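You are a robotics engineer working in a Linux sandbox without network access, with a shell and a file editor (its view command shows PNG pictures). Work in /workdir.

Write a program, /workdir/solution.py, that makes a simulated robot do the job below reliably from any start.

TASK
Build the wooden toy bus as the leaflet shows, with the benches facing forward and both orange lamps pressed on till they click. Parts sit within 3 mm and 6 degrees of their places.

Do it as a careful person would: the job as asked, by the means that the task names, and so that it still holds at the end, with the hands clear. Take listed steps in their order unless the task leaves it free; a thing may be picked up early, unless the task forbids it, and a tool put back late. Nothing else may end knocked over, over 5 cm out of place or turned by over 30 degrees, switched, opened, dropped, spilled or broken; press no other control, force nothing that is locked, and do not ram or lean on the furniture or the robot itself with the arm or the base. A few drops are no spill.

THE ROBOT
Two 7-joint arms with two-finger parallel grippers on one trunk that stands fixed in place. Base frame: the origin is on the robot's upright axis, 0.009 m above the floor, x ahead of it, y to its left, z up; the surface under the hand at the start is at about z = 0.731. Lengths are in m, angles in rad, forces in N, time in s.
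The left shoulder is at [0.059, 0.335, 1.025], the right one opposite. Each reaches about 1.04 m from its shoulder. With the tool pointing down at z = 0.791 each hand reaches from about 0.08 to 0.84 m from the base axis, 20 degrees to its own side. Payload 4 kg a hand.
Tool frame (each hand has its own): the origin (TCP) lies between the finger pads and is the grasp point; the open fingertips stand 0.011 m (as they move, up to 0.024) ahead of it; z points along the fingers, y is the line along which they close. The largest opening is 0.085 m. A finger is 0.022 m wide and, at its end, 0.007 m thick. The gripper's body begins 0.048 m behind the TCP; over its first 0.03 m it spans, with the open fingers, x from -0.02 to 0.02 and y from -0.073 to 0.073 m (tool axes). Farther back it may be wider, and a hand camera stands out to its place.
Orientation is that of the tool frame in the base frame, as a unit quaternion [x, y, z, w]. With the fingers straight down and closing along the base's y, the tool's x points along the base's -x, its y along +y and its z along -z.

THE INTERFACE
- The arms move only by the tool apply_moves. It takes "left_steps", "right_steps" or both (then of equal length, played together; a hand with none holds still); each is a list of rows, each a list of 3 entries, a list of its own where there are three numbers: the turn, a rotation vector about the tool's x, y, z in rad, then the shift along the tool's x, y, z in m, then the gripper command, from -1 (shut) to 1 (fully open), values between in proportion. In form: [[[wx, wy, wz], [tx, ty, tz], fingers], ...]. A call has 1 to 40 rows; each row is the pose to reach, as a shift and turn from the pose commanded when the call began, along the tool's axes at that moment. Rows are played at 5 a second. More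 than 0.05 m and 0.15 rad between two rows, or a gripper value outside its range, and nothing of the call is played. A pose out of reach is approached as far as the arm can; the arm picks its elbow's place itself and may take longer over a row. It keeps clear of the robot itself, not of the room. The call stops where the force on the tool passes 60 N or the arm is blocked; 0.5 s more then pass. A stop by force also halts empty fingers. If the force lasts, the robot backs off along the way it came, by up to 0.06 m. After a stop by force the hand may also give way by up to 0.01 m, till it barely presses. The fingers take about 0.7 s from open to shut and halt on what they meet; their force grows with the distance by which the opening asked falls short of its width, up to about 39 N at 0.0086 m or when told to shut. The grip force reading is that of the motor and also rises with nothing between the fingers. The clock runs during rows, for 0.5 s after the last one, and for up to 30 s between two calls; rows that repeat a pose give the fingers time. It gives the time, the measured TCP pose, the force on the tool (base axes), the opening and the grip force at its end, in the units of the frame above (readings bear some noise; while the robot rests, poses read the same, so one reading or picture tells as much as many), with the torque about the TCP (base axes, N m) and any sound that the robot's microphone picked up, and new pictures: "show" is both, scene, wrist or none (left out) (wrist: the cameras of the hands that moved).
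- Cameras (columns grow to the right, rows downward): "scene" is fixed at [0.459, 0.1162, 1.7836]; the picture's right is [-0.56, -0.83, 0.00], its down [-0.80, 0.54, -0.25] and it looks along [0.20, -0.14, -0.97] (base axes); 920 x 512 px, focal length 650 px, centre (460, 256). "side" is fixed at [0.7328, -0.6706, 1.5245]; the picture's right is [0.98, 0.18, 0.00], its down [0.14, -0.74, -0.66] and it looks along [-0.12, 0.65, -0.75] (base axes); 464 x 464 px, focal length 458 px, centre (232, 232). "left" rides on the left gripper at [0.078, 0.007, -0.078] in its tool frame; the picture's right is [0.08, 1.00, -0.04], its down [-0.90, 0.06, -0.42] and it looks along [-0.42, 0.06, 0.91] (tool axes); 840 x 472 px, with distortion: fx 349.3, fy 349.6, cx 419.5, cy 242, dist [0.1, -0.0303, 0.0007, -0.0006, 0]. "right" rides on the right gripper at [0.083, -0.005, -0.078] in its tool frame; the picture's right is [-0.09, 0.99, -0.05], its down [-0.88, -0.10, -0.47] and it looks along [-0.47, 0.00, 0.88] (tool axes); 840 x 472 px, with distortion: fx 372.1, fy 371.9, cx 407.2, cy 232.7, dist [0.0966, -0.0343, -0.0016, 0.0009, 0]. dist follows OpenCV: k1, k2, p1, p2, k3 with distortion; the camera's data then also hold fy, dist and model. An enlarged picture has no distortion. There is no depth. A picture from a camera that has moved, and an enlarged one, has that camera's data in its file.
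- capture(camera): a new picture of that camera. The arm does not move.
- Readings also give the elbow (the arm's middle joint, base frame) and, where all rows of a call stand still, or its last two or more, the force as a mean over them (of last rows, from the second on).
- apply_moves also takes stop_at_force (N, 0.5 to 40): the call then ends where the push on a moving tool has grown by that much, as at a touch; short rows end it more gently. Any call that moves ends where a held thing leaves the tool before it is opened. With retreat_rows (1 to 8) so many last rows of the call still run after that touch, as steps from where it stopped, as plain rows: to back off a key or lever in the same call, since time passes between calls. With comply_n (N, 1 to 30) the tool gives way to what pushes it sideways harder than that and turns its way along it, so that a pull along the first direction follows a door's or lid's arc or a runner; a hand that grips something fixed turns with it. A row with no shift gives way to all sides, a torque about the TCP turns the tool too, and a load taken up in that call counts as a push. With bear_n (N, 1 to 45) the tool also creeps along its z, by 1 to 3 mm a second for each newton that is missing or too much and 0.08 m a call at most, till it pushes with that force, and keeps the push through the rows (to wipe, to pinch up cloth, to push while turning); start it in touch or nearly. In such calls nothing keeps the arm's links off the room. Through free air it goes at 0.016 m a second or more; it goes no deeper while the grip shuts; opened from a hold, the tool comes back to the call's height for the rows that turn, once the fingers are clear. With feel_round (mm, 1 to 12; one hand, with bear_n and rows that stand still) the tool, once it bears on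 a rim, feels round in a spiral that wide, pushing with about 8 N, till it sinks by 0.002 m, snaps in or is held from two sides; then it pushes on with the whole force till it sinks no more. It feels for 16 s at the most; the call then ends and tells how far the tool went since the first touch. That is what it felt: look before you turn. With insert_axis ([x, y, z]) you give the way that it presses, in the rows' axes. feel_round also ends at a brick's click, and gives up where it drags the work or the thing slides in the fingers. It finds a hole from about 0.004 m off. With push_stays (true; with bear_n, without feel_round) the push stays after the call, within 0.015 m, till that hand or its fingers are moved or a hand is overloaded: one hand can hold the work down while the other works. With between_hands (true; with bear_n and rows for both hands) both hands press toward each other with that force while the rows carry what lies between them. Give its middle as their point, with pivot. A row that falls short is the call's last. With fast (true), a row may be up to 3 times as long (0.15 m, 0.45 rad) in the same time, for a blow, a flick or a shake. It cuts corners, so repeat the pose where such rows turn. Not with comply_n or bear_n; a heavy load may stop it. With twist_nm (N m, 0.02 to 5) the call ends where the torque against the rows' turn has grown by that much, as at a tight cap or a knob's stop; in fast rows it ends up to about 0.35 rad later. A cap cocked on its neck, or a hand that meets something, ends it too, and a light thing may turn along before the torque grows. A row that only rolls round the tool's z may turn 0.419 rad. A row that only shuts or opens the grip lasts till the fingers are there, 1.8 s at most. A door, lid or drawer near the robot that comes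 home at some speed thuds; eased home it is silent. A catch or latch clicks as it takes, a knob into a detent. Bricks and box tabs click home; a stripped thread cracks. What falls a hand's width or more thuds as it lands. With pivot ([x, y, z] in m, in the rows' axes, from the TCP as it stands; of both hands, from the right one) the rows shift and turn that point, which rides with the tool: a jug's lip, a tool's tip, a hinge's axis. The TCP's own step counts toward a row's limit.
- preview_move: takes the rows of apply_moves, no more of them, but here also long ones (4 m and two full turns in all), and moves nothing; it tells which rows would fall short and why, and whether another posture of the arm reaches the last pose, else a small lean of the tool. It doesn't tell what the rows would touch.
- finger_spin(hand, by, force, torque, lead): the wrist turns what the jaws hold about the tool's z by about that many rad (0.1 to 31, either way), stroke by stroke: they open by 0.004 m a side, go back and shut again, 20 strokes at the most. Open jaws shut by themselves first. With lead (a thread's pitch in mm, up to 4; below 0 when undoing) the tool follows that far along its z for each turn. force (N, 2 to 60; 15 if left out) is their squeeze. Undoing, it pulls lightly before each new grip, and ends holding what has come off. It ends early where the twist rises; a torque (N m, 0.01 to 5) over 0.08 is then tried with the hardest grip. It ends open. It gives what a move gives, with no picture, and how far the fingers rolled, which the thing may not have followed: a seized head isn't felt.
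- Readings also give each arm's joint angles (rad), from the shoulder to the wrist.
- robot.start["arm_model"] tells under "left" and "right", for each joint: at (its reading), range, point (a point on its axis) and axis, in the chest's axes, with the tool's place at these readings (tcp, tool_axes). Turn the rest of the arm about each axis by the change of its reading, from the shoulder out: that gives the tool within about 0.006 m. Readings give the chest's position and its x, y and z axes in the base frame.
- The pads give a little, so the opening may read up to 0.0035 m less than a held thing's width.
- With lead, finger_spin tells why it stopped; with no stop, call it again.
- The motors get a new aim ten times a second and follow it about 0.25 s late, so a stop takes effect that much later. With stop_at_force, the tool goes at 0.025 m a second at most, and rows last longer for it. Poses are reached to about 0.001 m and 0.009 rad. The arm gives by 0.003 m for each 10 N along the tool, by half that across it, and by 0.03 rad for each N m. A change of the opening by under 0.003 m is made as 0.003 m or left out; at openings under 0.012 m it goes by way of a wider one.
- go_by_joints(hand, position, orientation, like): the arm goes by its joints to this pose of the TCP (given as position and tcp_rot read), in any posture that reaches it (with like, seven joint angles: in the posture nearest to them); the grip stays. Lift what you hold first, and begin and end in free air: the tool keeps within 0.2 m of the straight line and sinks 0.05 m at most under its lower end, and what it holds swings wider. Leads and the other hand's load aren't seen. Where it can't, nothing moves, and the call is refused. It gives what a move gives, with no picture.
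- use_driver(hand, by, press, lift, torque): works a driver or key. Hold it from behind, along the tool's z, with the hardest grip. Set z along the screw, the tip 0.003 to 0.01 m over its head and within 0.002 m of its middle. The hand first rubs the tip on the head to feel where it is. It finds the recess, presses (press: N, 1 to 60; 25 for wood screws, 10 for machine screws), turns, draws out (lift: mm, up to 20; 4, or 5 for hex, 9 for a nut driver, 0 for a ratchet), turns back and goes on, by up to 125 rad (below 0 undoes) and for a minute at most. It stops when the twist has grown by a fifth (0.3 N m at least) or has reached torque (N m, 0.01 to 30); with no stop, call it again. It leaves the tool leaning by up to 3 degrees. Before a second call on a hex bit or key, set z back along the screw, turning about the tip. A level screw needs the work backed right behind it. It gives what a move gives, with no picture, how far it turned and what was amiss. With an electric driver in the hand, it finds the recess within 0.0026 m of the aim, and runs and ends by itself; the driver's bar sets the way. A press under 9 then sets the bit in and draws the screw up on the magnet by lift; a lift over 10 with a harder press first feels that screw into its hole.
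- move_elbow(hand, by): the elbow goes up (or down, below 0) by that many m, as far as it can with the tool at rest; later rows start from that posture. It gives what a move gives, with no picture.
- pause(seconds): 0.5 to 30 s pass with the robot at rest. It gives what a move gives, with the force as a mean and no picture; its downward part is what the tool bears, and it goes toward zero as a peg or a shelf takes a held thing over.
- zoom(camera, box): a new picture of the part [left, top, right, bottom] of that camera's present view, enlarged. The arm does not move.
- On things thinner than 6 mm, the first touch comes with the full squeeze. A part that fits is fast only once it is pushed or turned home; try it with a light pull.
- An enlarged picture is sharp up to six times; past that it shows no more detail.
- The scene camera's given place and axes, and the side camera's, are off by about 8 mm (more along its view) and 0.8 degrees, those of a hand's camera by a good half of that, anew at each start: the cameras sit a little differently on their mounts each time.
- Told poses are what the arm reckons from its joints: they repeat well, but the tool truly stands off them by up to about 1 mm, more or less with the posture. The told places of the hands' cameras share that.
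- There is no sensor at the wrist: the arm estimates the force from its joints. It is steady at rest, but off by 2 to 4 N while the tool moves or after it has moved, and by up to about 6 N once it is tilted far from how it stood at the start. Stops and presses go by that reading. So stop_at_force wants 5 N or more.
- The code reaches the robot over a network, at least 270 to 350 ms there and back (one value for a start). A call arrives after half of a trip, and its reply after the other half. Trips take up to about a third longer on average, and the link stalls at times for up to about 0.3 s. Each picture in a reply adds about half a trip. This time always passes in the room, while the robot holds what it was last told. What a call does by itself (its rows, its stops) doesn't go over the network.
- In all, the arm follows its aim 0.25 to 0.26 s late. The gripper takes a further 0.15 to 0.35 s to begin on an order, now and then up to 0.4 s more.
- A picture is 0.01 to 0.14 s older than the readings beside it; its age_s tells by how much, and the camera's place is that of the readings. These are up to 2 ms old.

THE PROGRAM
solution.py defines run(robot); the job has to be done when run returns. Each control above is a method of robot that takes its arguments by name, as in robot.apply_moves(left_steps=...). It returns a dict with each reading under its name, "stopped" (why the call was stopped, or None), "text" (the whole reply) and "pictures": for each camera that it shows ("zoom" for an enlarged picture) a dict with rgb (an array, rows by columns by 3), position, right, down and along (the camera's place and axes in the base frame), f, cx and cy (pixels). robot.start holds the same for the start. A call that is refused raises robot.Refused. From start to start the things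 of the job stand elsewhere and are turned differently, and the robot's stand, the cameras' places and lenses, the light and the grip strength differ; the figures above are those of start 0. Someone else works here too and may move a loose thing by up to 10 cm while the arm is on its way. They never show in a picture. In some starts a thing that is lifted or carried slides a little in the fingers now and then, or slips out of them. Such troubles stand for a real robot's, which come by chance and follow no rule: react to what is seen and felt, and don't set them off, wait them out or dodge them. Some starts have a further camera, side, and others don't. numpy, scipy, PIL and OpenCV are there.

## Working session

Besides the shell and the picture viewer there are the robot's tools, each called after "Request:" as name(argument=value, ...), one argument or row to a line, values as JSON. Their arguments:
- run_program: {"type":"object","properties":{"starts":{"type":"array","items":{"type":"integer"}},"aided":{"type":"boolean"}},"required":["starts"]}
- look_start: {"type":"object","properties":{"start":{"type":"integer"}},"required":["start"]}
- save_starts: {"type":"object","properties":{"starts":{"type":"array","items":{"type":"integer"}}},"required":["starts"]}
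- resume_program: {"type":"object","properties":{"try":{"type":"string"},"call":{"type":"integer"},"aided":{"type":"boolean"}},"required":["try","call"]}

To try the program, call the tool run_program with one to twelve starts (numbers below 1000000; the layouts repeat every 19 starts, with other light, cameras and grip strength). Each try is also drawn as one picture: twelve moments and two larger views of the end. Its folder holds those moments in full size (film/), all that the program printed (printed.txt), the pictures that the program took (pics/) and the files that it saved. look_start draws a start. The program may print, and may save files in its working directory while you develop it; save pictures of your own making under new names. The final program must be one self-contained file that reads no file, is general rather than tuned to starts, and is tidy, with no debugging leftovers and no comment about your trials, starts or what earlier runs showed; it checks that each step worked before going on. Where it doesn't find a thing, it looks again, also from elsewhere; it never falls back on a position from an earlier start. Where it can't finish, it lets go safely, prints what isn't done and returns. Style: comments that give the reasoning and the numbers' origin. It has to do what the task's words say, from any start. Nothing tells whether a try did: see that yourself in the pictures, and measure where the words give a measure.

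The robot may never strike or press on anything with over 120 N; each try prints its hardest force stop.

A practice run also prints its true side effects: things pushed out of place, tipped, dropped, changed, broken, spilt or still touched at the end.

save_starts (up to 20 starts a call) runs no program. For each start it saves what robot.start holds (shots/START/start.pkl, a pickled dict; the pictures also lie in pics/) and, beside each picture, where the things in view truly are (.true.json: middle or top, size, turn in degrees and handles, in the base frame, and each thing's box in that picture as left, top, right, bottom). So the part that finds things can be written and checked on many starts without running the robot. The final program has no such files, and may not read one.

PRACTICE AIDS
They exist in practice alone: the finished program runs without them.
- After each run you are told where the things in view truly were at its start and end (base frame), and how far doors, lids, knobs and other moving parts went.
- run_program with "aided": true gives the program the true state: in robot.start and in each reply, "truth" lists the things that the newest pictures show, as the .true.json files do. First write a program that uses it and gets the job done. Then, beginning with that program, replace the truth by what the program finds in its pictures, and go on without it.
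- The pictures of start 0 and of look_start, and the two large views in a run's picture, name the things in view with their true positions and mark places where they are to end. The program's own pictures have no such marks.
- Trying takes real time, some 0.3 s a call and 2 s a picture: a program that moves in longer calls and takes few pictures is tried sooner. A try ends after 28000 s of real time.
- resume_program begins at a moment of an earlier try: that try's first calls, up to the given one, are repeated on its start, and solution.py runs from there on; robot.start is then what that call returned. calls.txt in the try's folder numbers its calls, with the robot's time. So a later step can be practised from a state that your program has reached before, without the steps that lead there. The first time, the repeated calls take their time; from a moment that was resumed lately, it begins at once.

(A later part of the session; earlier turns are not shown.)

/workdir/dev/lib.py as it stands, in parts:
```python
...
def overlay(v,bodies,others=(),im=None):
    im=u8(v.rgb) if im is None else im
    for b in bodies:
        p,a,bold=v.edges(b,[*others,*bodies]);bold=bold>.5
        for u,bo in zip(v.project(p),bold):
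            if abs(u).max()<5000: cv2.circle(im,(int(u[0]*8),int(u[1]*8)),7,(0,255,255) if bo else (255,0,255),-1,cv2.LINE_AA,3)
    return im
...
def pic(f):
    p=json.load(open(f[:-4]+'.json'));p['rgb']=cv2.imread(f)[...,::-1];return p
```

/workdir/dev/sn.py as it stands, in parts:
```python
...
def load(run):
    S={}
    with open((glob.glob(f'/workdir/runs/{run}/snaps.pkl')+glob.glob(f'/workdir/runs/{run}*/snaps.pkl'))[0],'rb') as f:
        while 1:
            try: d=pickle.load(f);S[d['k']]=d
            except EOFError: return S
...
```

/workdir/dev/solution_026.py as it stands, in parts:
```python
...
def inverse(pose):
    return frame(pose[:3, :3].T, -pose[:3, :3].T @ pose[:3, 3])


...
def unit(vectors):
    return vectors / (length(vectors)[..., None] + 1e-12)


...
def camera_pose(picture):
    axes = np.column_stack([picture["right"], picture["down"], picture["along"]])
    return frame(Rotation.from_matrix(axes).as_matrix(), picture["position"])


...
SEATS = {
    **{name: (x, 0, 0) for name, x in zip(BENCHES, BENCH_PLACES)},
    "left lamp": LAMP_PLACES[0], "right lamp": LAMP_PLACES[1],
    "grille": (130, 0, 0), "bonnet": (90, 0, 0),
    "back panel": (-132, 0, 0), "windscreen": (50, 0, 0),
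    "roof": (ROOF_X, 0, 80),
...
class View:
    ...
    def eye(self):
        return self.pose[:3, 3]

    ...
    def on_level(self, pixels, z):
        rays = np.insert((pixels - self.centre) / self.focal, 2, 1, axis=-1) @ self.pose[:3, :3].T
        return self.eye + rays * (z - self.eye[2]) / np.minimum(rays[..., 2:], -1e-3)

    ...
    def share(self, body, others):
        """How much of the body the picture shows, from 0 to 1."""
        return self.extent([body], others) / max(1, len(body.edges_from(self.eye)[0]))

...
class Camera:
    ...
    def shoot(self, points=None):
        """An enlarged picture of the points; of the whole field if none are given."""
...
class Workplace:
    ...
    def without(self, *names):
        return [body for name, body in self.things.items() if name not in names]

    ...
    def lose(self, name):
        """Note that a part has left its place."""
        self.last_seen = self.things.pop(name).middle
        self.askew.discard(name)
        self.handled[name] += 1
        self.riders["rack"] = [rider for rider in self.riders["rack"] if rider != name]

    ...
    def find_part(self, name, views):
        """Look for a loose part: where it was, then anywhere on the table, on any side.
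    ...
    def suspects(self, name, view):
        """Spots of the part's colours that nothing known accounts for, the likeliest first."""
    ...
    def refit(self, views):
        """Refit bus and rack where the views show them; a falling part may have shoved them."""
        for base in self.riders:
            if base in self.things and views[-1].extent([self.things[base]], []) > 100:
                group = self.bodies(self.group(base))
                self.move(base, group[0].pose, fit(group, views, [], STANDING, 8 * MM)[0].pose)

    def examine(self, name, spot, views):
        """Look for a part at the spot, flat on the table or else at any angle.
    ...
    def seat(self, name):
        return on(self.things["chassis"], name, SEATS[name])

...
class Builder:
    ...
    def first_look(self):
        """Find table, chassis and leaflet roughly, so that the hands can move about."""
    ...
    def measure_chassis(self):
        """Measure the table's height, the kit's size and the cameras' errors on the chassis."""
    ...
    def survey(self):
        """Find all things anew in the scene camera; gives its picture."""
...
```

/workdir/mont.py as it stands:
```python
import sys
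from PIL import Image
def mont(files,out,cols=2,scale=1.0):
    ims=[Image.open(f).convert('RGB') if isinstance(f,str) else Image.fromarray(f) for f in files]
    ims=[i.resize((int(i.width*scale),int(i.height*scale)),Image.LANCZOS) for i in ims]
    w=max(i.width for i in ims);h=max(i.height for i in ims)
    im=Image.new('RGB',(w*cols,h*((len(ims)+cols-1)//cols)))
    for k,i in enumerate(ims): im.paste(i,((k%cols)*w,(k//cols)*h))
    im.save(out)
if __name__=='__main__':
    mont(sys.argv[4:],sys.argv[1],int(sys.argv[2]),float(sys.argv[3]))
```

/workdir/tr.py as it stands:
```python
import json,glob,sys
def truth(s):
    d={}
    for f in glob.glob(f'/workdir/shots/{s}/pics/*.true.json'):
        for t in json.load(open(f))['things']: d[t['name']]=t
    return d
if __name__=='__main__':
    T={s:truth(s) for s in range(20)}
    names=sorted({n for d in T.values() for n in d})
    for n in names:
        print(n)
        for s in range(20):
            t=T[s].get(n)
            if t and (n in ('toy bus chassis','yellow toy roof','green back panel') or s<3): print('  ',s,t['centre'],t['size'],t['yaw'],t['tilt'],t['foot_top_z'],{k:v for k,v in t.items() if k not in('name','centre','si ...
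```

```bash
cd /workdir && cat dev/resume.py; echo ----; cat dev/mkres.py; echo ----; cat dev/lib.py | head -70; echo ---; cat dev/ex.py | head -40; echo
```

```text
import base64
C=pickle.loads(base64.b64decode(b'gASVLxkAAAAAAAB9lCiMBGNhbXOUfZQojAVzY2VuZZSMFm51bXB5Ll9jb3JlLm11bHRpYXJyYXmUjAxfcmVjb25zdHJ1Y3SUk5SMBW51bXB5lIwHbmRhcnJheZSTlEsAhZRDAWKUh5RSlChLAUsESwSGlGgHjAVkdHlwZZSTlIwCZjiUiYiHlFKUKEsDjAE8lE5OTkr/////Sv////9LAHSUYolDgNEzLUzh/+8/HM+nY7szdT9F/M4tHNVZv1wksHBm32I/5toPn706db+Ok6bB0P/vP2Xg0nRNeHG/kmDRflc6ZD9zOYyDXHhZPzFZyFTOgHE/M5t6Uer/7z/ALdgHjONTvwAAAAAAAAAAAAAAAAAAAAAAAAAAAAAAAAAAAAAAAPA/lHSUYmgGaAlLAIWUaAuHlFKUKEsBSwOFlGgTiUMYw/rxOJ+U7T8Bx+mnoJDwP4xWK9rEkvA/lHSUYoaUjARsZWZ0lGgGaAlLAIWUaAuHlFKUKEsBSwRLBIaUaBOJQ4BQpA0Q7P/vPwcx98ukgHE/1jqoiCR2TL8+7Xavvg9jP/NABOXWhnG/lZJFm7r/7z9xi+nzv1Z8v+b+Q9blxVi/NqWooeZ9Sz+N3jn4k1p8PxST3QPN/+8/YJj/JFCogj8AAAAAAAAAAAAAAAAAAAAAAAAAAAAAAAAAAAAAAADwP5R0lGJoBmgJSwCFlGgLh5RSlChLAUsDhZRoE4lDGKBVi6QqGu4/Yvx6aA2K8D/6wvDpYmTwP5R0lGKGlIwFcmlnaHSUaAZoCUsAhZRoC4eUUpQoSwFLBEsEhpRoE4lDgEJ7Q5bd/+8/yiZP/2Qpdz93tqwaExVOPzNBxicnXDs/iq1WspMfd7+3qrfQd//vP3lvKQ07RoS/95xKQtv1Xr8dsfOhKepPv3cK7aRtQ4Q/ifz7WZj/7z/98YX4YpN0PwAAAAAAAAAAAAAAAAAAAAAAAAAAAAAAAAAAAAAAAPA/lHSUYmgGaAlLAIWUaAuHlFKUKEsBSwOFlGgTiUMYs/EoHrXV7T+tafEgE4TwPyFF7wbSevA/lHSUYoaUdYwFdGFibGWUaASMBnNjYWxhcpSTlGgQjAJmOJSJiIeUUpQoSwNoFE5OTkr/////Sv////9LAHSUYkMIYJ35//eO5z+UhpRSlIwFc2NhbGWUaD1oQEMI/u/OPHCW7T+UhpRSlIwHb3V0bGluZZRoBmgJSwCFlGgLh5RSlChLAUshSwFLAoeUaBCMAmY0lImIh5RSlChLA2gUTk5OSv////9K/////0sAdJRiiUIIAQAAHMuMPztyHL9Wp4w/0BIZv5CDjD9nsxW/yl+MPwBUEr8EPIw/nPQOv9cdiz+e8+e+ajKCP2+Yxj4BPoA/gnkSP3V1ez/RHk8/IBB6P+D2Xz/NLHg/BxphP9dWcj9stGA/1VciPxVIUz/C07g+Sl1HPxKKpz4wvEU/b5igPhbbRD/lSp0+Q05DP8Hvrj4Drgo/Nf/PPlz8Fz6MrNQ+BlW+PaY94D5FCzG9HZIDPx4hAL/pxwY/D0cSv/rLCD8w5xy/+sUMP6mOMb8ang4/oFYzv7BSED9ifjO/u9EUP/2LM783STk/bLUtvzmMhD8zaCC/GPSLP4PVHb/NZIw/LZ8dv/qXjD+lCB2/lHSUYowFc3RhcnSUfZSMCWFybV9tb2RlbJR9lCiMBGxlZnSUfZQojAJhdJRdlChHv8/yPMjeKsNHP93boKUmlZZHv+mbe/Ho5ghHP/aAksz2vjhHP9VS0jTrmhdHP/Z9tMwlByFHQAS6PsAvL5hljAVyYW5nZZRdlChdlChHwAhvRJEpiJBHQAhvRJEpiJBlXZQoR8ABl8b70nPWR0ABl8b70nPWZV2UKEfACG9EkSmIkEdACG9EkSmIkGVdlChHP6HfuTibUgBHQAQ+717IDHRlXZQoR8AIb0SRKYiQR0AIb0SRKYiQZV2UKEfAAFYZEUj9oEdAAFYZEUj9oGVdlChHwAhvRJEpiJBHQAhvRJEpiJBlZYwFcG9pbnSUXZQoXZQoRz+uuFHrhR64Rz/VHrhR64UfR7/Ab2lEZzgdZV2UKEc/rg3tKIznBEc/1XPqs2eg+UcAAAAAAAAAAGVdlChHP8ML4N7SiM5HP9dY4hllK9RHP8gNG3F1jiJlXZQoRz/Oaa1Cw8nvRz/Y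f8uSOinHRz/YL4N7SiM6ZV2UKEc/2j1wo9cKPUc/0UeuFHrhSEc/1iTdLxqfvmVdlChHP9/vnbItDlZHP8uIZZSvTw5HP9UJa7mMfihlXZQoRz/f8UEgW8AaRz/Lgdfb9If9Rz/EpXp4bCJoZWWMBGF4aXOUXZQoXZQoRwAAAAAAAAAARwAAAAAAAAAAR7/wAAAAAAAAZV2UKEe/z6D5CWu5jEc/7wIMSbpeNUcAAAAAAAAAAGVdlChHP9vkJa7mMflHP7xxDLKV6eJHP+yURnOB19xlXZQoRz/cuscQyylfRz/qqmTC+De1R7/Upx3mmtQsZV2UKEc/6ul41P3ztke/4IMSbpeNUEe/xNahYeT3ZmVdlChHP+C8an752yNHP+tGCqZML4NHAAAAAAAAAABlXZQoRz9VTJhfBvaUR79G8AaNuLrHR7/wAAAAAAAAZWWMBnNsaWRlc5RdlCiJiYmJiYmJZYwDdGNwlF2UKEc/3/SH/Lkjo0c/y36Q/5ckdEc/k6kqMFUyYWWMCXRvb2xfYXhlc5RdlChdlChHv/AAAAAAAABHvzOpKjBVMmFHv1VMmF8G9pRlXZQoR78zqSowVTJhRz/wAAAAAAAAR79G8AaNuLrHZV2UKEc/VUyYXwb2lEe/RvAGjbi6x0e/8AAAAAAAAGVldYwFcmlnaHSUfZQoaFpdlChHP6I6Kcd5prVHP+KWUr08NhFHv+S4e9zwMH9HP/SeuFHrhR9HP9YBT4tYjjdHP/YbCJoCdSVHQAPNnoPkJa9laFxdlChdlChHwAhvRJEpiJBHQAhvRJEpiJBlXZQoR8ABl8b70nPWR0ABl8b70nPWZV2UKEfACG9EkSmIkEdACG9EkSmIkGVdlChHP6HfuTibUgBHQAQ+717IDHRlXZQoR8AIb0SRKYiQR0AIb0SRKYiQZV2UKEfAAFYZEUj9oEdAAFYZEUj9oGVdlChHwAhvRJEpiJBHQAhvRJEpiJBlZWhlXZQoXZQoRz+uuFHrhR64R7/VHrhR64UfR7/Ab2lEZzgdZV2UKEc/rtKIznA6+0e/1Xcxj8UEgUcAAAAAAAAAAGVdlChHP8aAnUlRgqpHv9WbPQfIS15HP8aD5CWu5jJlXZQoRz/Sa1Cw8nuzR7/VB8hLXcxkRz/WpKjBVMmGZV2UKEc/3H/Lkjopx0e/yTqSowVTJkc/1EZzgdfb9WVdlChHP+DdLxqfvndHv8D5CWu5jH5HP9MCDEm6XjVlXZQoRz/g3S8an753R7/A8nuy/sVtRz/Ak3S8an76ZWVobl2UKF2UKEcAAAAAAAAAAEcAAAAAAAAAAEc/8AAAAAAAAGVdlChHv6ItDlYEGJNHP+/7FbVz6rNHAAAAAAAAAABlXZQoR7/hjU/fO2RaR7+T987ZFocrR7/qwIMSbpeNZV2UKEe/4QfIS13MZEc/6O801qFh5Uc/1S8an752yWVdlChHv+i1Cw8nuzBHv+NtXPqs2ehHP8gGjbi6xxFlXZQoR7/jx3mmtQsPRz/pJ7sv7FbWR78aNuLrHEMtZV2UKEe/Ojbi6xxDLUe/Kjbi6xxDLUc/8AAAAAAAAGVlaHddlCiJiYmJiYmJZWh5XZQoRz/g3S8an753R7/A8nuy/sVtR7+JmZmZmZmaZWh7XZQoXZQoR7/wAAAAAAAAR78aNuLrHEMtR786NuLrHEMtZV2UKEe/Gjbi6xxDLUc/8AAAAAAAAEc/Kjbi6xxDLWVdlChHPzo24uscQy1HPyo24uscQy1Hv/AAAAAAAABlZXV1c4wGdGhpbmdzlH2UKIwHY2hhc3Npc5RoBmgJSwCFlGgLh5RSlChLAUsESwSGlGgQjAJmOJSJiIeUUpQoSwNoFE5OTkr/////Sv////9LAHSUYolDgPkt9TuhW8U/Cdv7ECKN7z+6tAvs4bBiv81sXSEI9+I/vANeNyaN778l87IGs1vFP/fNIlurSkk/H0KXR3aosD+uCmfjwrRSPx/o4861X2E/sams6vn/7z+KjeT/dNnoPwAAAAAAAAAAAAAAAAAAAAAAAAAAAAAAAAAAAAAAAPA/lHSUYmg9aEBDCGmqIB+4lu0/lIaUUpSGlIwHbGVhZmxldJRoBmgJSwCFlGgLh5RSlChLAUsESwSGlGiqiUOAHM8LFT1b7j/ZmiT8Bj/Uv36EPv80x2s/PCElFGC77D9zr8ZwFj/UP60O19FGW+4/scFXm/qVQ78eH0lbXdaeP2jATqJzzWi/fmlBNX7dWj+ODJaR8//vPzyju+jUjuc/AAAAAAAAAAAAAAAAAAAAAAAAAAAAAAAAAAAAAAAA8D+UdJRiaD1oQEMI4h+UKic38D+UhpRSlIaUjARyYWNrlGgGaAlLAIWUaAuHlFKUKEsBSwRLBIaUaKqJ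Q4B/7G7e+5zSP8rt5vjLne4/qcvF7+Kbcz/fQzuNomLjP4t1LebFne6/TOpunmSc0j/mvSp7dcx8P2xBmhJkc9c/GoUwNO7ZdT+BTd+V9yJ7v8RmrCG0/+8/wsz5rkGO5z8AAAAAAAAAAAAAAAAAAAAAAAAAAAAAAAAAAAAAAADwP5R0lGJosIaUjAZsYWRkZXKUaAZoCUsAhZRoC4eUUpQoSwFLBEsEhpRoqolDgDHS4rFgzdI/rHQtLUWT7j/8PsBx7BqcP8LL+GeGX+M/p148sRiV7r//jZ7MoMHSP7UF6wIKApw/MapexH131z8XUnr+NIaSP0FDnjBSi6G/jbjYD9n57z/qdx8OMoTqPwAAAAAAAAAAAAAAAAAAAAAAAAAAAAAAAAAAAAAAAPA/lHSUYmiwhpSMBHNpZ26UaAZoCUsAhZRoC4eUUpQoSwFLBEsEhpRoqolDgFBnPhuRqdI/rMdjvvmb7j8sC4RdEBpQvw3m4G2KG+Q/jpGiR+yb7r8Osw8BmKnSP0bNs3Oot2w/r6wtUJ210j/ubTN6J9FtP/zilQJniRW//9n1GfL/7z+OBJB3vyfoPwAAAAAAAAAAAAAAAAAAAAAAAAAAAAAAAAAAAAAAAPA/lHSUYmiwhpSMBXRydW5rlGgGaAlLAIWUaAuHlFKUKEsBSwRLBIaUaKqJQ4D89cz2aeVpP2rhEh71/++/3kVFmEBYRL94mTc/z2DjP1Lqc3v1/+8/hAPpQarlaT+106loViopv7PfA7cmO7+/wX3SsilsKT/9r/eIIlNEv6SuoI7//+8/+9XzDt+O5z8AAAAAAAAAAAAAAAAAAAAAAAAAAAAAAAAAAAAAAADwP5R0lGJosIaUjARiYWxllGgGaAlLAIWUaAuHlFKUKEsBSwRLBIaUaKqJQ4AF6vHteLvBvzlVK+0Bse8/WRA908qCS78I6QYKV5/eP8azK6wCse+/wsDKnHi7wb81EdA4EhMbPynNLakBl5i/E6hDA5Zo7b7y1kA26LZLP7KP7D///+8/ji1UADGP5z8AAAAAAAAAAAAAAAAAAAAAAAAAAAAAAAAAAAAAAADwP5R0lGJosIaUjAVjaHVybpRoBmgJSwCFlGgLh5RSlChLAUsESwSGlGiqiUOAvcCZtFtk7z8Tk7xzHtXIv9CT6BT9QRS/5qV763Ab6j+47u5RHtXIP5oUdK9bZO8/gN2oSFkJJ7/PiRPLwgbEv11pTPyszxw/0ixAskCiJD/p5Rr2///vPxMQt/ZMj+c/AAAAAAAAAAAAAAAAAAAAAAAAAAAAAAAAAAAAAAAA8D+UdJRiaLCGlIwEZHJ1bZRoBmgJSwCFlGgLh5RSlChLAUsESwSGlGiqiUOAIt03n5Lf7z+aFodHY8G2v/wA6EUGhP6+esXdO63F6D9wS2LHYsG2P7AWf02S3+8/uNa0We45Qr998q3a+kbRvw4gHThAjxQ/iRwf8MIRQj8SJLms///vPyjPnEcJj+c/AAAAAAAAAAAAAAAAAAAAAAAAAAAAAAAAAAAAAAAA8D+UdJRiaLCGlIwLZ3JlZW4gYmVuY2iUaAZoCUsAhZRoC4eUUpQoSwFLBEsEhpRoqolDgPkt9TuhW8U/Cdv7ECKN7z+6tAvs4bBiv5aAOBGkeOI/vANeNyaN778l87IGs1vFP/fNIlurSkk/g8w93aP/wz+uCmfjwrRSPx/o4861X2E/sams6vn/7z9xsYOal9joPwAAAAAAAAAAAAAAAAAAAAAAAAAAAAAAAAAAAAAAAPA/lHSUYmiwhpSMCXJlZCBiZW5jaJRoBmgJSwCFlGgLh5RSlChLAUsESwSGlGiqiUOA+S31O6FbxT8J2/sQIo3vP7q0C+zhsGK/SRIUfjKr4j+8A143Jo3vvyXzsgazW8U/980iW6tKST9CdlNZWqm+P64KZ+PCtFI/H+jjzrVfYT+xqazq+f/vP608dynw2Og/AAAAAAAAAAAAAAAAAAAAAAAAAAAAAAAAAAAAAAAA8D+UdJRiaLCGlIwKYmx1ZSBiZW5jaJRoBmgJSwCFlGgLh5RSlChLAUsESwSGlGiqiUOA+S31O6FbxT8J2/sQIo3vP7q0C+zhsGK/86Pv6sDd4j+8A143Jo3vvyXzsgazW8U/980iW6tKST99Uyv4bFO1P64KZ+PCtFI/H+jjzrVfYT+xqazq+f/vP+zHarhI2eg/AAAAAAAAAAAAAAAAAAAAAAAAAAAAAAAAAAAAAAAA8D+UdJRiaLCGlIwMeWVsbG93IGJlbmNolGgGaAlLAIWUaAuHlFKUKEsBSwRLBIaUaKqJQ4D5LfU7oVvFPwnb+xAije8/urQL7OGwYr+pNctXTxDjP7wDXjcmje+/JfOyBrNbxT/3zSJbq0pJP3Jh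Bi7/+qc/rgpn48K0Uj8f6OPOtV9hP7GprOr5/+8/JlNeR6HZ6D8AAAAAAAAAAAAAAAAAAAAAAAAAAAAAAAAAAAAAAADwP5R0lGJosIaUjAlsZWZ0IGxhbXCUaAZoCUsAhZRoC4eUUpQoSwFLBEsEhpRoqolDgPkt9TuhW8U/Cdv7ECKN7z+6tAvs4bBiv3EnNBRIluQ/vANeNyaN778l87IGs1vFP/fNIlurSkk/6EEWgHZ0mL+uCmfjwrRSPx/o4861X2E/sams6vn/7z+9Jm2H99roPwAAAAAAAAAAAAAAAAAAAAAAAAAAAAAAAAAAAAAAAPA/lHSUYmiwhpSMCnJpZ2h0IGxhbXCUaAZoCUsAhZRoC4eUUpQoSwFLBEsEhpRoqolDgPkt9TuhW8U/Cdv7ECKN7z+6tAvs4bBiv5J0/MqsXuI/vANeNyaN778l87IGs1vFP/fNIlurSkk/XHNs+ik7or+uCmfjwrRSPx/o4861X2E/sams6vn/7z8AYk75vtnoPwAAAAAAAAAAAAAAAAAAAAAAAAAAAAAAAAAAAAAAAPA/lHSUYmiwhpSMBmdyaWxsZZRoBmgJSwCFlGgLh5RSlChLAUsESwSGlGiqiUOA+S31O6FbxT8J2/sQIo3vP7q0C+zhsGK/UwYnA1eb4z+8A143Jo3vvyXzsgazW8U/980iW6tKST/CXVZoml2rv64KZ+PCtFI/H+jjzrVfYT+xqazq+f/vPxMSfNCU2ug/AAAAAAAAAAAAAAAAAAAAAAAAAAAAAAAAAAAAAAAA8D+UdJRiaLCGlIwGYm9ubmV0lGgGaAlLAIWUaAuHlFKUKEsBSwRLBIaUaKqJQ4D5LfU7oVvFPwnb+xAije8/urQL7OGwYr+bdEuWyGjjP7wDXjcmje+/JfOyBrNbxT/3zSJbq0pJP3UwDEx/Y5G/rgpn48K0Uj8f6OPOtV9hP7GprOr5/+8/1YaIQTza6D8AAAAAAAAAAAAAAAAAAAAAAAAAAAAAAAAAAAAAAADwP5R0lGJosIaUjApiYWNrIHBhbmVslGgGaAlLAIWUaAuHlFKUKEsBSwRLBIaUaKqJQ4D5LfU7oVvFPwnb+xAije8/urQL7OGwYr/Q2IggMlDiP7wDXjcmje+/JfOyBrNbxT/3zSJbq0pJP54NgWqcu8c/rgpn48K0Uj8f6OPOtV9hP7GprOr5/+8/otvAwVDY6D8AAAAAAAAAAAAAAAAAAAAAAAAAAAAAAAAAAAAAAADwP5R0lGJosIaUjAp3aW5kc2NyZWVulGgGaAlLAIWUaAuHlFKUKEsBSwRLBIaUaKqJQ4D5LfU7oVvFPwnb+xAije8/urQL7OGwYr/p4m8pOjbjP7wDXjcmje+/JfOyBrNbxT/3zSJbq0pJP6RalDg29JM/rgpn48K0Uj8f6OPOtV9hP7GprOr5/+8/l/uUsuPZ6D8AAAAAAAAAAAAAAAAAAAAAAAAAAAAAAAAAAAAAAADwP5R0lGJosIaUdYwGcmlkZXJzlH2UKIwHY2hhc3Npc5RdlCho9Wj9agUBAABqDQEAAGoVAQAAah0BAABqJQEAAGotAQAAajUBAABqPQEAAGWMBHJhY2uUXZQoaMVozWV1dS4='))
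def _run(robot):
    st=dict(robot.start);st.update(C['start']);st['pictures']={c:robot.capture(camera=c)['pictures'][c] for c in('scene','left','right')};robot.start=st
    b=Builder(robot);P=b.place
    for c in(b.scene,*b.cameras.values()): c.mount,c.gain=C['cams'][c.name]
    P.table,P.scale,P.outline,P.riders=C['table'],C['scale'],C['outline'],C['riders']
    for n,(p,s) in C['things'].items(): P.things[n]=Body({'chassis':CHASSIS,'rack':RACK,'leaflet':LEAFLET}.get(n) or PARTS[n].shape,p,s)
    for a in b.arms: a.opening=a.width;a.parked=True
    P.last_seen=np.array([.75,.05,.8]);P.handled['roof']=1
    try: b.build(list(SEATS)[:11])
    except Impasse as e: print('IMPASSE',e)
    b.finish()
----
# python3 dev/mkres.py -> dev/resume.py : harness for resume_program on 020_start410 (roof overturned)
from sn import *
import base64
c=pickle.load(open('/workdir/runs/022_start410/cal.pkl','rb'))
w,arms,S=wsnap(20,410,135,extra=False)
c['things']={n:(b.pose,b.scale) for n,b in w.things.items()};c['riders']=w.riders
print(w.riders,w.table,c['table'])
open('/workdir/dev/resume.py','w').write(f'''
import base64
C=pickle.loads(base64.b64decode({base64.b64encode(pickle.dumps(c))!r}))
def _run(robot):
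    st=dict(robot.start);st.update(C['start']);st['pictures']={{c:robot.capture(camera=c)['pictures'][c] for c in('scene','left','right')}};robot.start=st
    b=Builder(robot);P=b.place
    for c in(b.scene,*b.cameras.values()): c.mount,c.gain=C['cams'][c.name]
    P.table,P.scale,P.outline,P.riders=C['table'],C['scale'],C['outline'],C['riders']
    for n,(p,s) in C['things'].items(): P.things[n]=Body({{'chassis':CHASSIS,'rack':RACK,'leaflet':LEAFLET}}.get(n) or PARTS[n].shape,p,s)
    for a in b.arms: a.opening=a.width;a.parked=True
    P.last_seen=np.array([.75,.05,.8]);P.handled['roof']=1
    try: b.build(list(SEATS)[:11])
    except Impasse as e: print('IMPASSE',e)
    b.finish()
''')
----
import os
os.environ["OPENBLAS_NUM_THREADS"]="1"
import glob,pickle,sys,os
sys.path.insert(0,'/workdir')
for f in sorted(glob.glob('/workdir/src/*.py')): exec(compile(open(f).read(),f,'exec'))
from tr import truth
from mont import mont
np.set_printoptions(precision=2,suppress=True,linewidth=200)
def rectify(v,pose,xr,yr,ppm=4,ax=(0,1),grid=10):
    xs=np.arange(xr[0],xr[1],1/ppm);ys=np.arange(yr[1],yr[0],-1/ppm)
    P=np.zeros((len(ys),len(xs),3));P[...,ax[0]]=xs*MM;P[...,ax[1]]=ys[:,None]*MM
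    im=u8(v.sample(v.rgb,apply(pose,P)));o=im.copy()
    if grid:
        for x in range(-400,400,grid):
            u=int(round((x-xr[0])*ppm));cv2.line(o,(u,0),(u,len(ys)),(255,255,255) if x else (0,255,255),1)
            w=int(round((yr[1]-x)*ppm));cv2.line(o,(0,w),(len(xs),w),(255,255,255) if x else (0,255,255),1)
        im=cv2.addWeighted(im,.7,o,.3,0)
        for x in range(-400,400,2*grid):
            cv2.putText(im,str(x),(int((x-xr[0])*ppm)-8,10),0,.35,(255,255,0));cv2.putText(im,str(x),(0,int((yr[1]-x)*ppm)+3),0,.35,(255,255,0))
    return im
def overlay(v,bodies,others=(),im=None):
    im=u8(v.rgb) if im is None else im
    for b in bodies:
        p,a,bold=v.edges(b,[*others,*bodies]);bold=bold>.5
        for u,bo in zip(v.project(p),bold):
            if abs(u).max()<5000: cv2.circle(im,(int(u[0]*8),int(u[1]*8)),7,(0,255,255) if bo else (255,0,255),-1,cv2.LINE_AA,3)
    return im
def tool(r,side): return frame(Rotation.from_quat(r[side+'_tcp_rot']).as_matrix(),r[side+'_position'])

def u8(x): return np.uint8(np.clip(x*255,0,255))
def mkview(p,mount=np.eye(4),gain=None):
    im=p['rgb'].reshape(-1,3)[::7].astype(float);g=(im[:,1]>im[:,0]*1.02)&(im[:,1]>im[:,2])
    if gain is None: gain=1.
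    return View(np.clip(p['rgb']*gain/255,0,1).astype(np.float32),camera_pose(p)@mount,p['f'],np.array([p['cx'],p['cy']])-.5)
TN={'chassis':'toy bus chassis','bonnet':'blue toy bonnet','back panel':'green back panel','windscreen':'white windscreen frame','ladder':'orange toy ladder','grille':'silver toy grille','sign':'red roof sign','roof':'yellow toy roof','drum':'red toy drum','trunk':'brown toy trunk','bale':'toy coffee bale','churn':'silver toy churn',**{c+' bench':c+' toy bench' for c in('red','green','blue','yellow')}}
class FakeCam:
    def __init__(s,n): s.name=n;s.arm=n!='scene';s.mount=np.eye(4);s.doubt=np.repeat([0.008,0.014],3)*(1 if n=='scene' else .6)
def lean(pose): return np.arccos(np.clip(-pose[2, 2], -1, 1))
import json
def pic(f):
    p=json.load(open(f[:-4]+'.json'));p['rgb']=cv2.imread(f)[...,::-1];return p
---
# offline test of examine on logged cases
from sn import *
import time
def cases(run,false=False):
    for f in sorted(glob.glob(f'/workdir/runs/{run:03d}_start*/log.txt')):
        s=int(re.search(r'start(\d+)',f)[1])
        for l in open(f):
            m=re.match(r'.*EXAMINE (.*) (True|False) (\w+) \[(.*?)\].*true \[(.*?)\] (.*)',l)
            if m:
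                spot,true=(np.array(x.split(),float)*MM for x in (m[4],m[5]))
                if abs(spot-true).max()<.046 or false and m[2]=='True' and true[2]<.7: yield s,m[1],m[2],m[3],spot,true,[int(k[1:]) for k in m[6].split()]
if __name__=='__main__':
  run=int(sys.argv[1]);C=[c for c in cases(run,len(sys.argv)>3) if (c[2],c[3])!=('True','flat') or c[5][2]<.7]
  C=[c for c in C if len(sys.argv)<5 or f'{c[0]}:{c[6][0]}' in sys.argv[4:]][int(sys.argv[2])::2]
  for s,name,ok,kind,spot,true,K in C:
    w,arms,S=wsnap(run,s,K[0],False);V=[get(S[k])[0] for k in K];t=time.time()
    w.refit(V);sc,b=w.examine(name,spot,V);o=''
    if name in w.things:
        try:
            P=plan_move(w,arms,name);o='NONE' if not P else 'ANY' if not P.put else 'final' if P.final else 'relay'
            if not P:
                pts,_=b.skin_from(b.middle+Z);pts=pts[np.argsort(length((pts-b.middle)[:,:2]))];r=plan_touch(w,arms,name,pts[:len(pts)//2:len(pts)//24+1]);o+=str(plan_slide(w,name,r.arm,r.path[-1])*1e3)
        except Setback as e: o+=str(e)
    print(s,K[0],name,ok,f'{sc:.2f}',np.round((b.middle-true)*1e3),-b.pose[2,:3],o,f'{time.time()-t:.0f}s',flush=True)
```

Request:
save_starts(
  starts=[491],
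)

```text
shots/491: start.pkl, pics/000_scene.true.json, pics/000_right.true.json, pics/000_left.true.json, pics/000_side.true.json
```

```bash
cd /workdir
cat > dev/rp.py <<'EOF'
# offline replay of 026_start491's pictures
from lib import *
d='/workdir/runs/026_start491/pics/'
class R:
    Refused=KeyError
    def __init__(s): s.start=pickle.load(open('/workdir/shots/491/start.pkl','rb'));s.Q=sorted(glob.glob(d+'*_zoom.png'))
    def zoom(s,camera,box):
        f=s.Q.pop(0);p=pic(f)
        for a,c in b.cameras.items():
            if a.side==camera: a.pose=camera_pose(p)@inverse(c.carried)
        return {'pictures':{'zoom':p}}
r=R();b=Builder(r);w=b.place
b.pilot.park=lambda *a,**k:None;b.pilot.look_from=lambda *a,**k:True
b.first_look();b.measure_chassis();b.survey()
print('table',w.table,w.scale,w.things['chassis'].middle)
for n in list(SEATS)[:-1]:
    if n in w.things: w.lose(n)
    w.things[n]=w.seat(n);w.riders['chassis'].append(n)
w.lose('sign');print('rack pos',w.last_seen)
r.Q=[f for f in r.Q if int(f[-12:-9])>=460]
for a in b.arms: a.width=0
if __name__=='__main__':
    v=b.survey();print('after survey',w.things['sign'].middle if 'sign' in w.things else None, w.find_part('sign',[v]))
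    w.last_seen=np.array([.61,.05,.95])
    print('suspects',[s*1e3 for s in itertools.islice(w.suspects('sign',v),4)])
    V=[b.cameras[b.arms[0]].shoot() for _ in range(3)]
    # where were they aimed
    A=sum(np.eye(3)-np.outer(u,u) for u in [unit(x.on_level(x.size/2,.7)-x.eye) for x in V]);B=sum((np.eye(3)-np.outer(u,u))@x.eye for x in V for u in [unit(x.on_level(x.size/2,.7)-x.eye)])
    spot=np.linalg.solve(A,B);print('aimed at',spot*1e3)
    w.things.pop('sign',None);w.refit(V);sc,f=w.examine('sign',spot,V);print(sc,f.middle*1e3,-f.pose[2,:3],'sign' in w.things,'sign' in w.askew,[round(x.share(f,w.without('sign')),2) for x in V])
    cv2.imwrite('/tmp/o.png',np.hstack([cv2.resize(overlay(x,[f],w.without('sign')),(560,314)) for x in V])[...,::-1])
EOF
timeout 500 python3 dev/rp.py
```

```text
table 0.7339052441233272 0.928405315446994 [ 0.54 -0.12  0.76]
rack pos [0.65 0.11 0.76]
after survey None 0.0
suspects []
aimed at [532.78 -14.31 759.97]
0.5710837693474142 [576.1   15.04 783.54] [ 0.31 -0.93 -0.2 ] True True [0.13, 0.73, 0.17]
```

View /tmp/o.png

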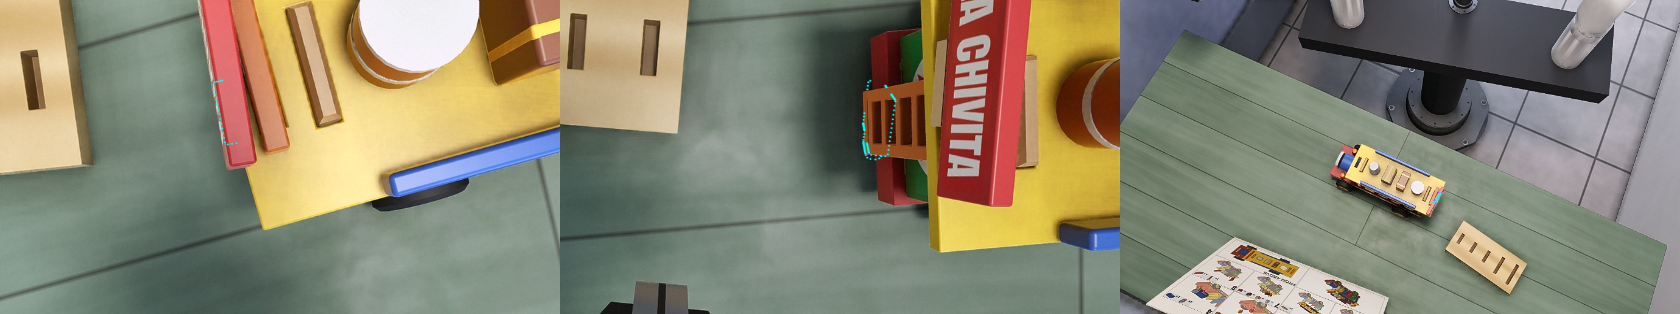

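```bash
cd /workdir && sed -i 's/>=460/>=459/' dev/rp.py && timeout 500 python3 dev/rp.py
```

```text
table 0.7339052441233272 0.928405315446994 [ 0.54 -0.12  0.76]
rack pos [0.65 0.11 0.76]
after survey None 0.4861959214428064
suspects [array([594.26,  14.88, 894.18])]
aimed at [555.67  17.   723.46]
0.7289504969122026 [527.04 -20.51 759.14] [ 0.15  0.58 -0.8 ] True True [0.5, 0.0, 0.11]
```

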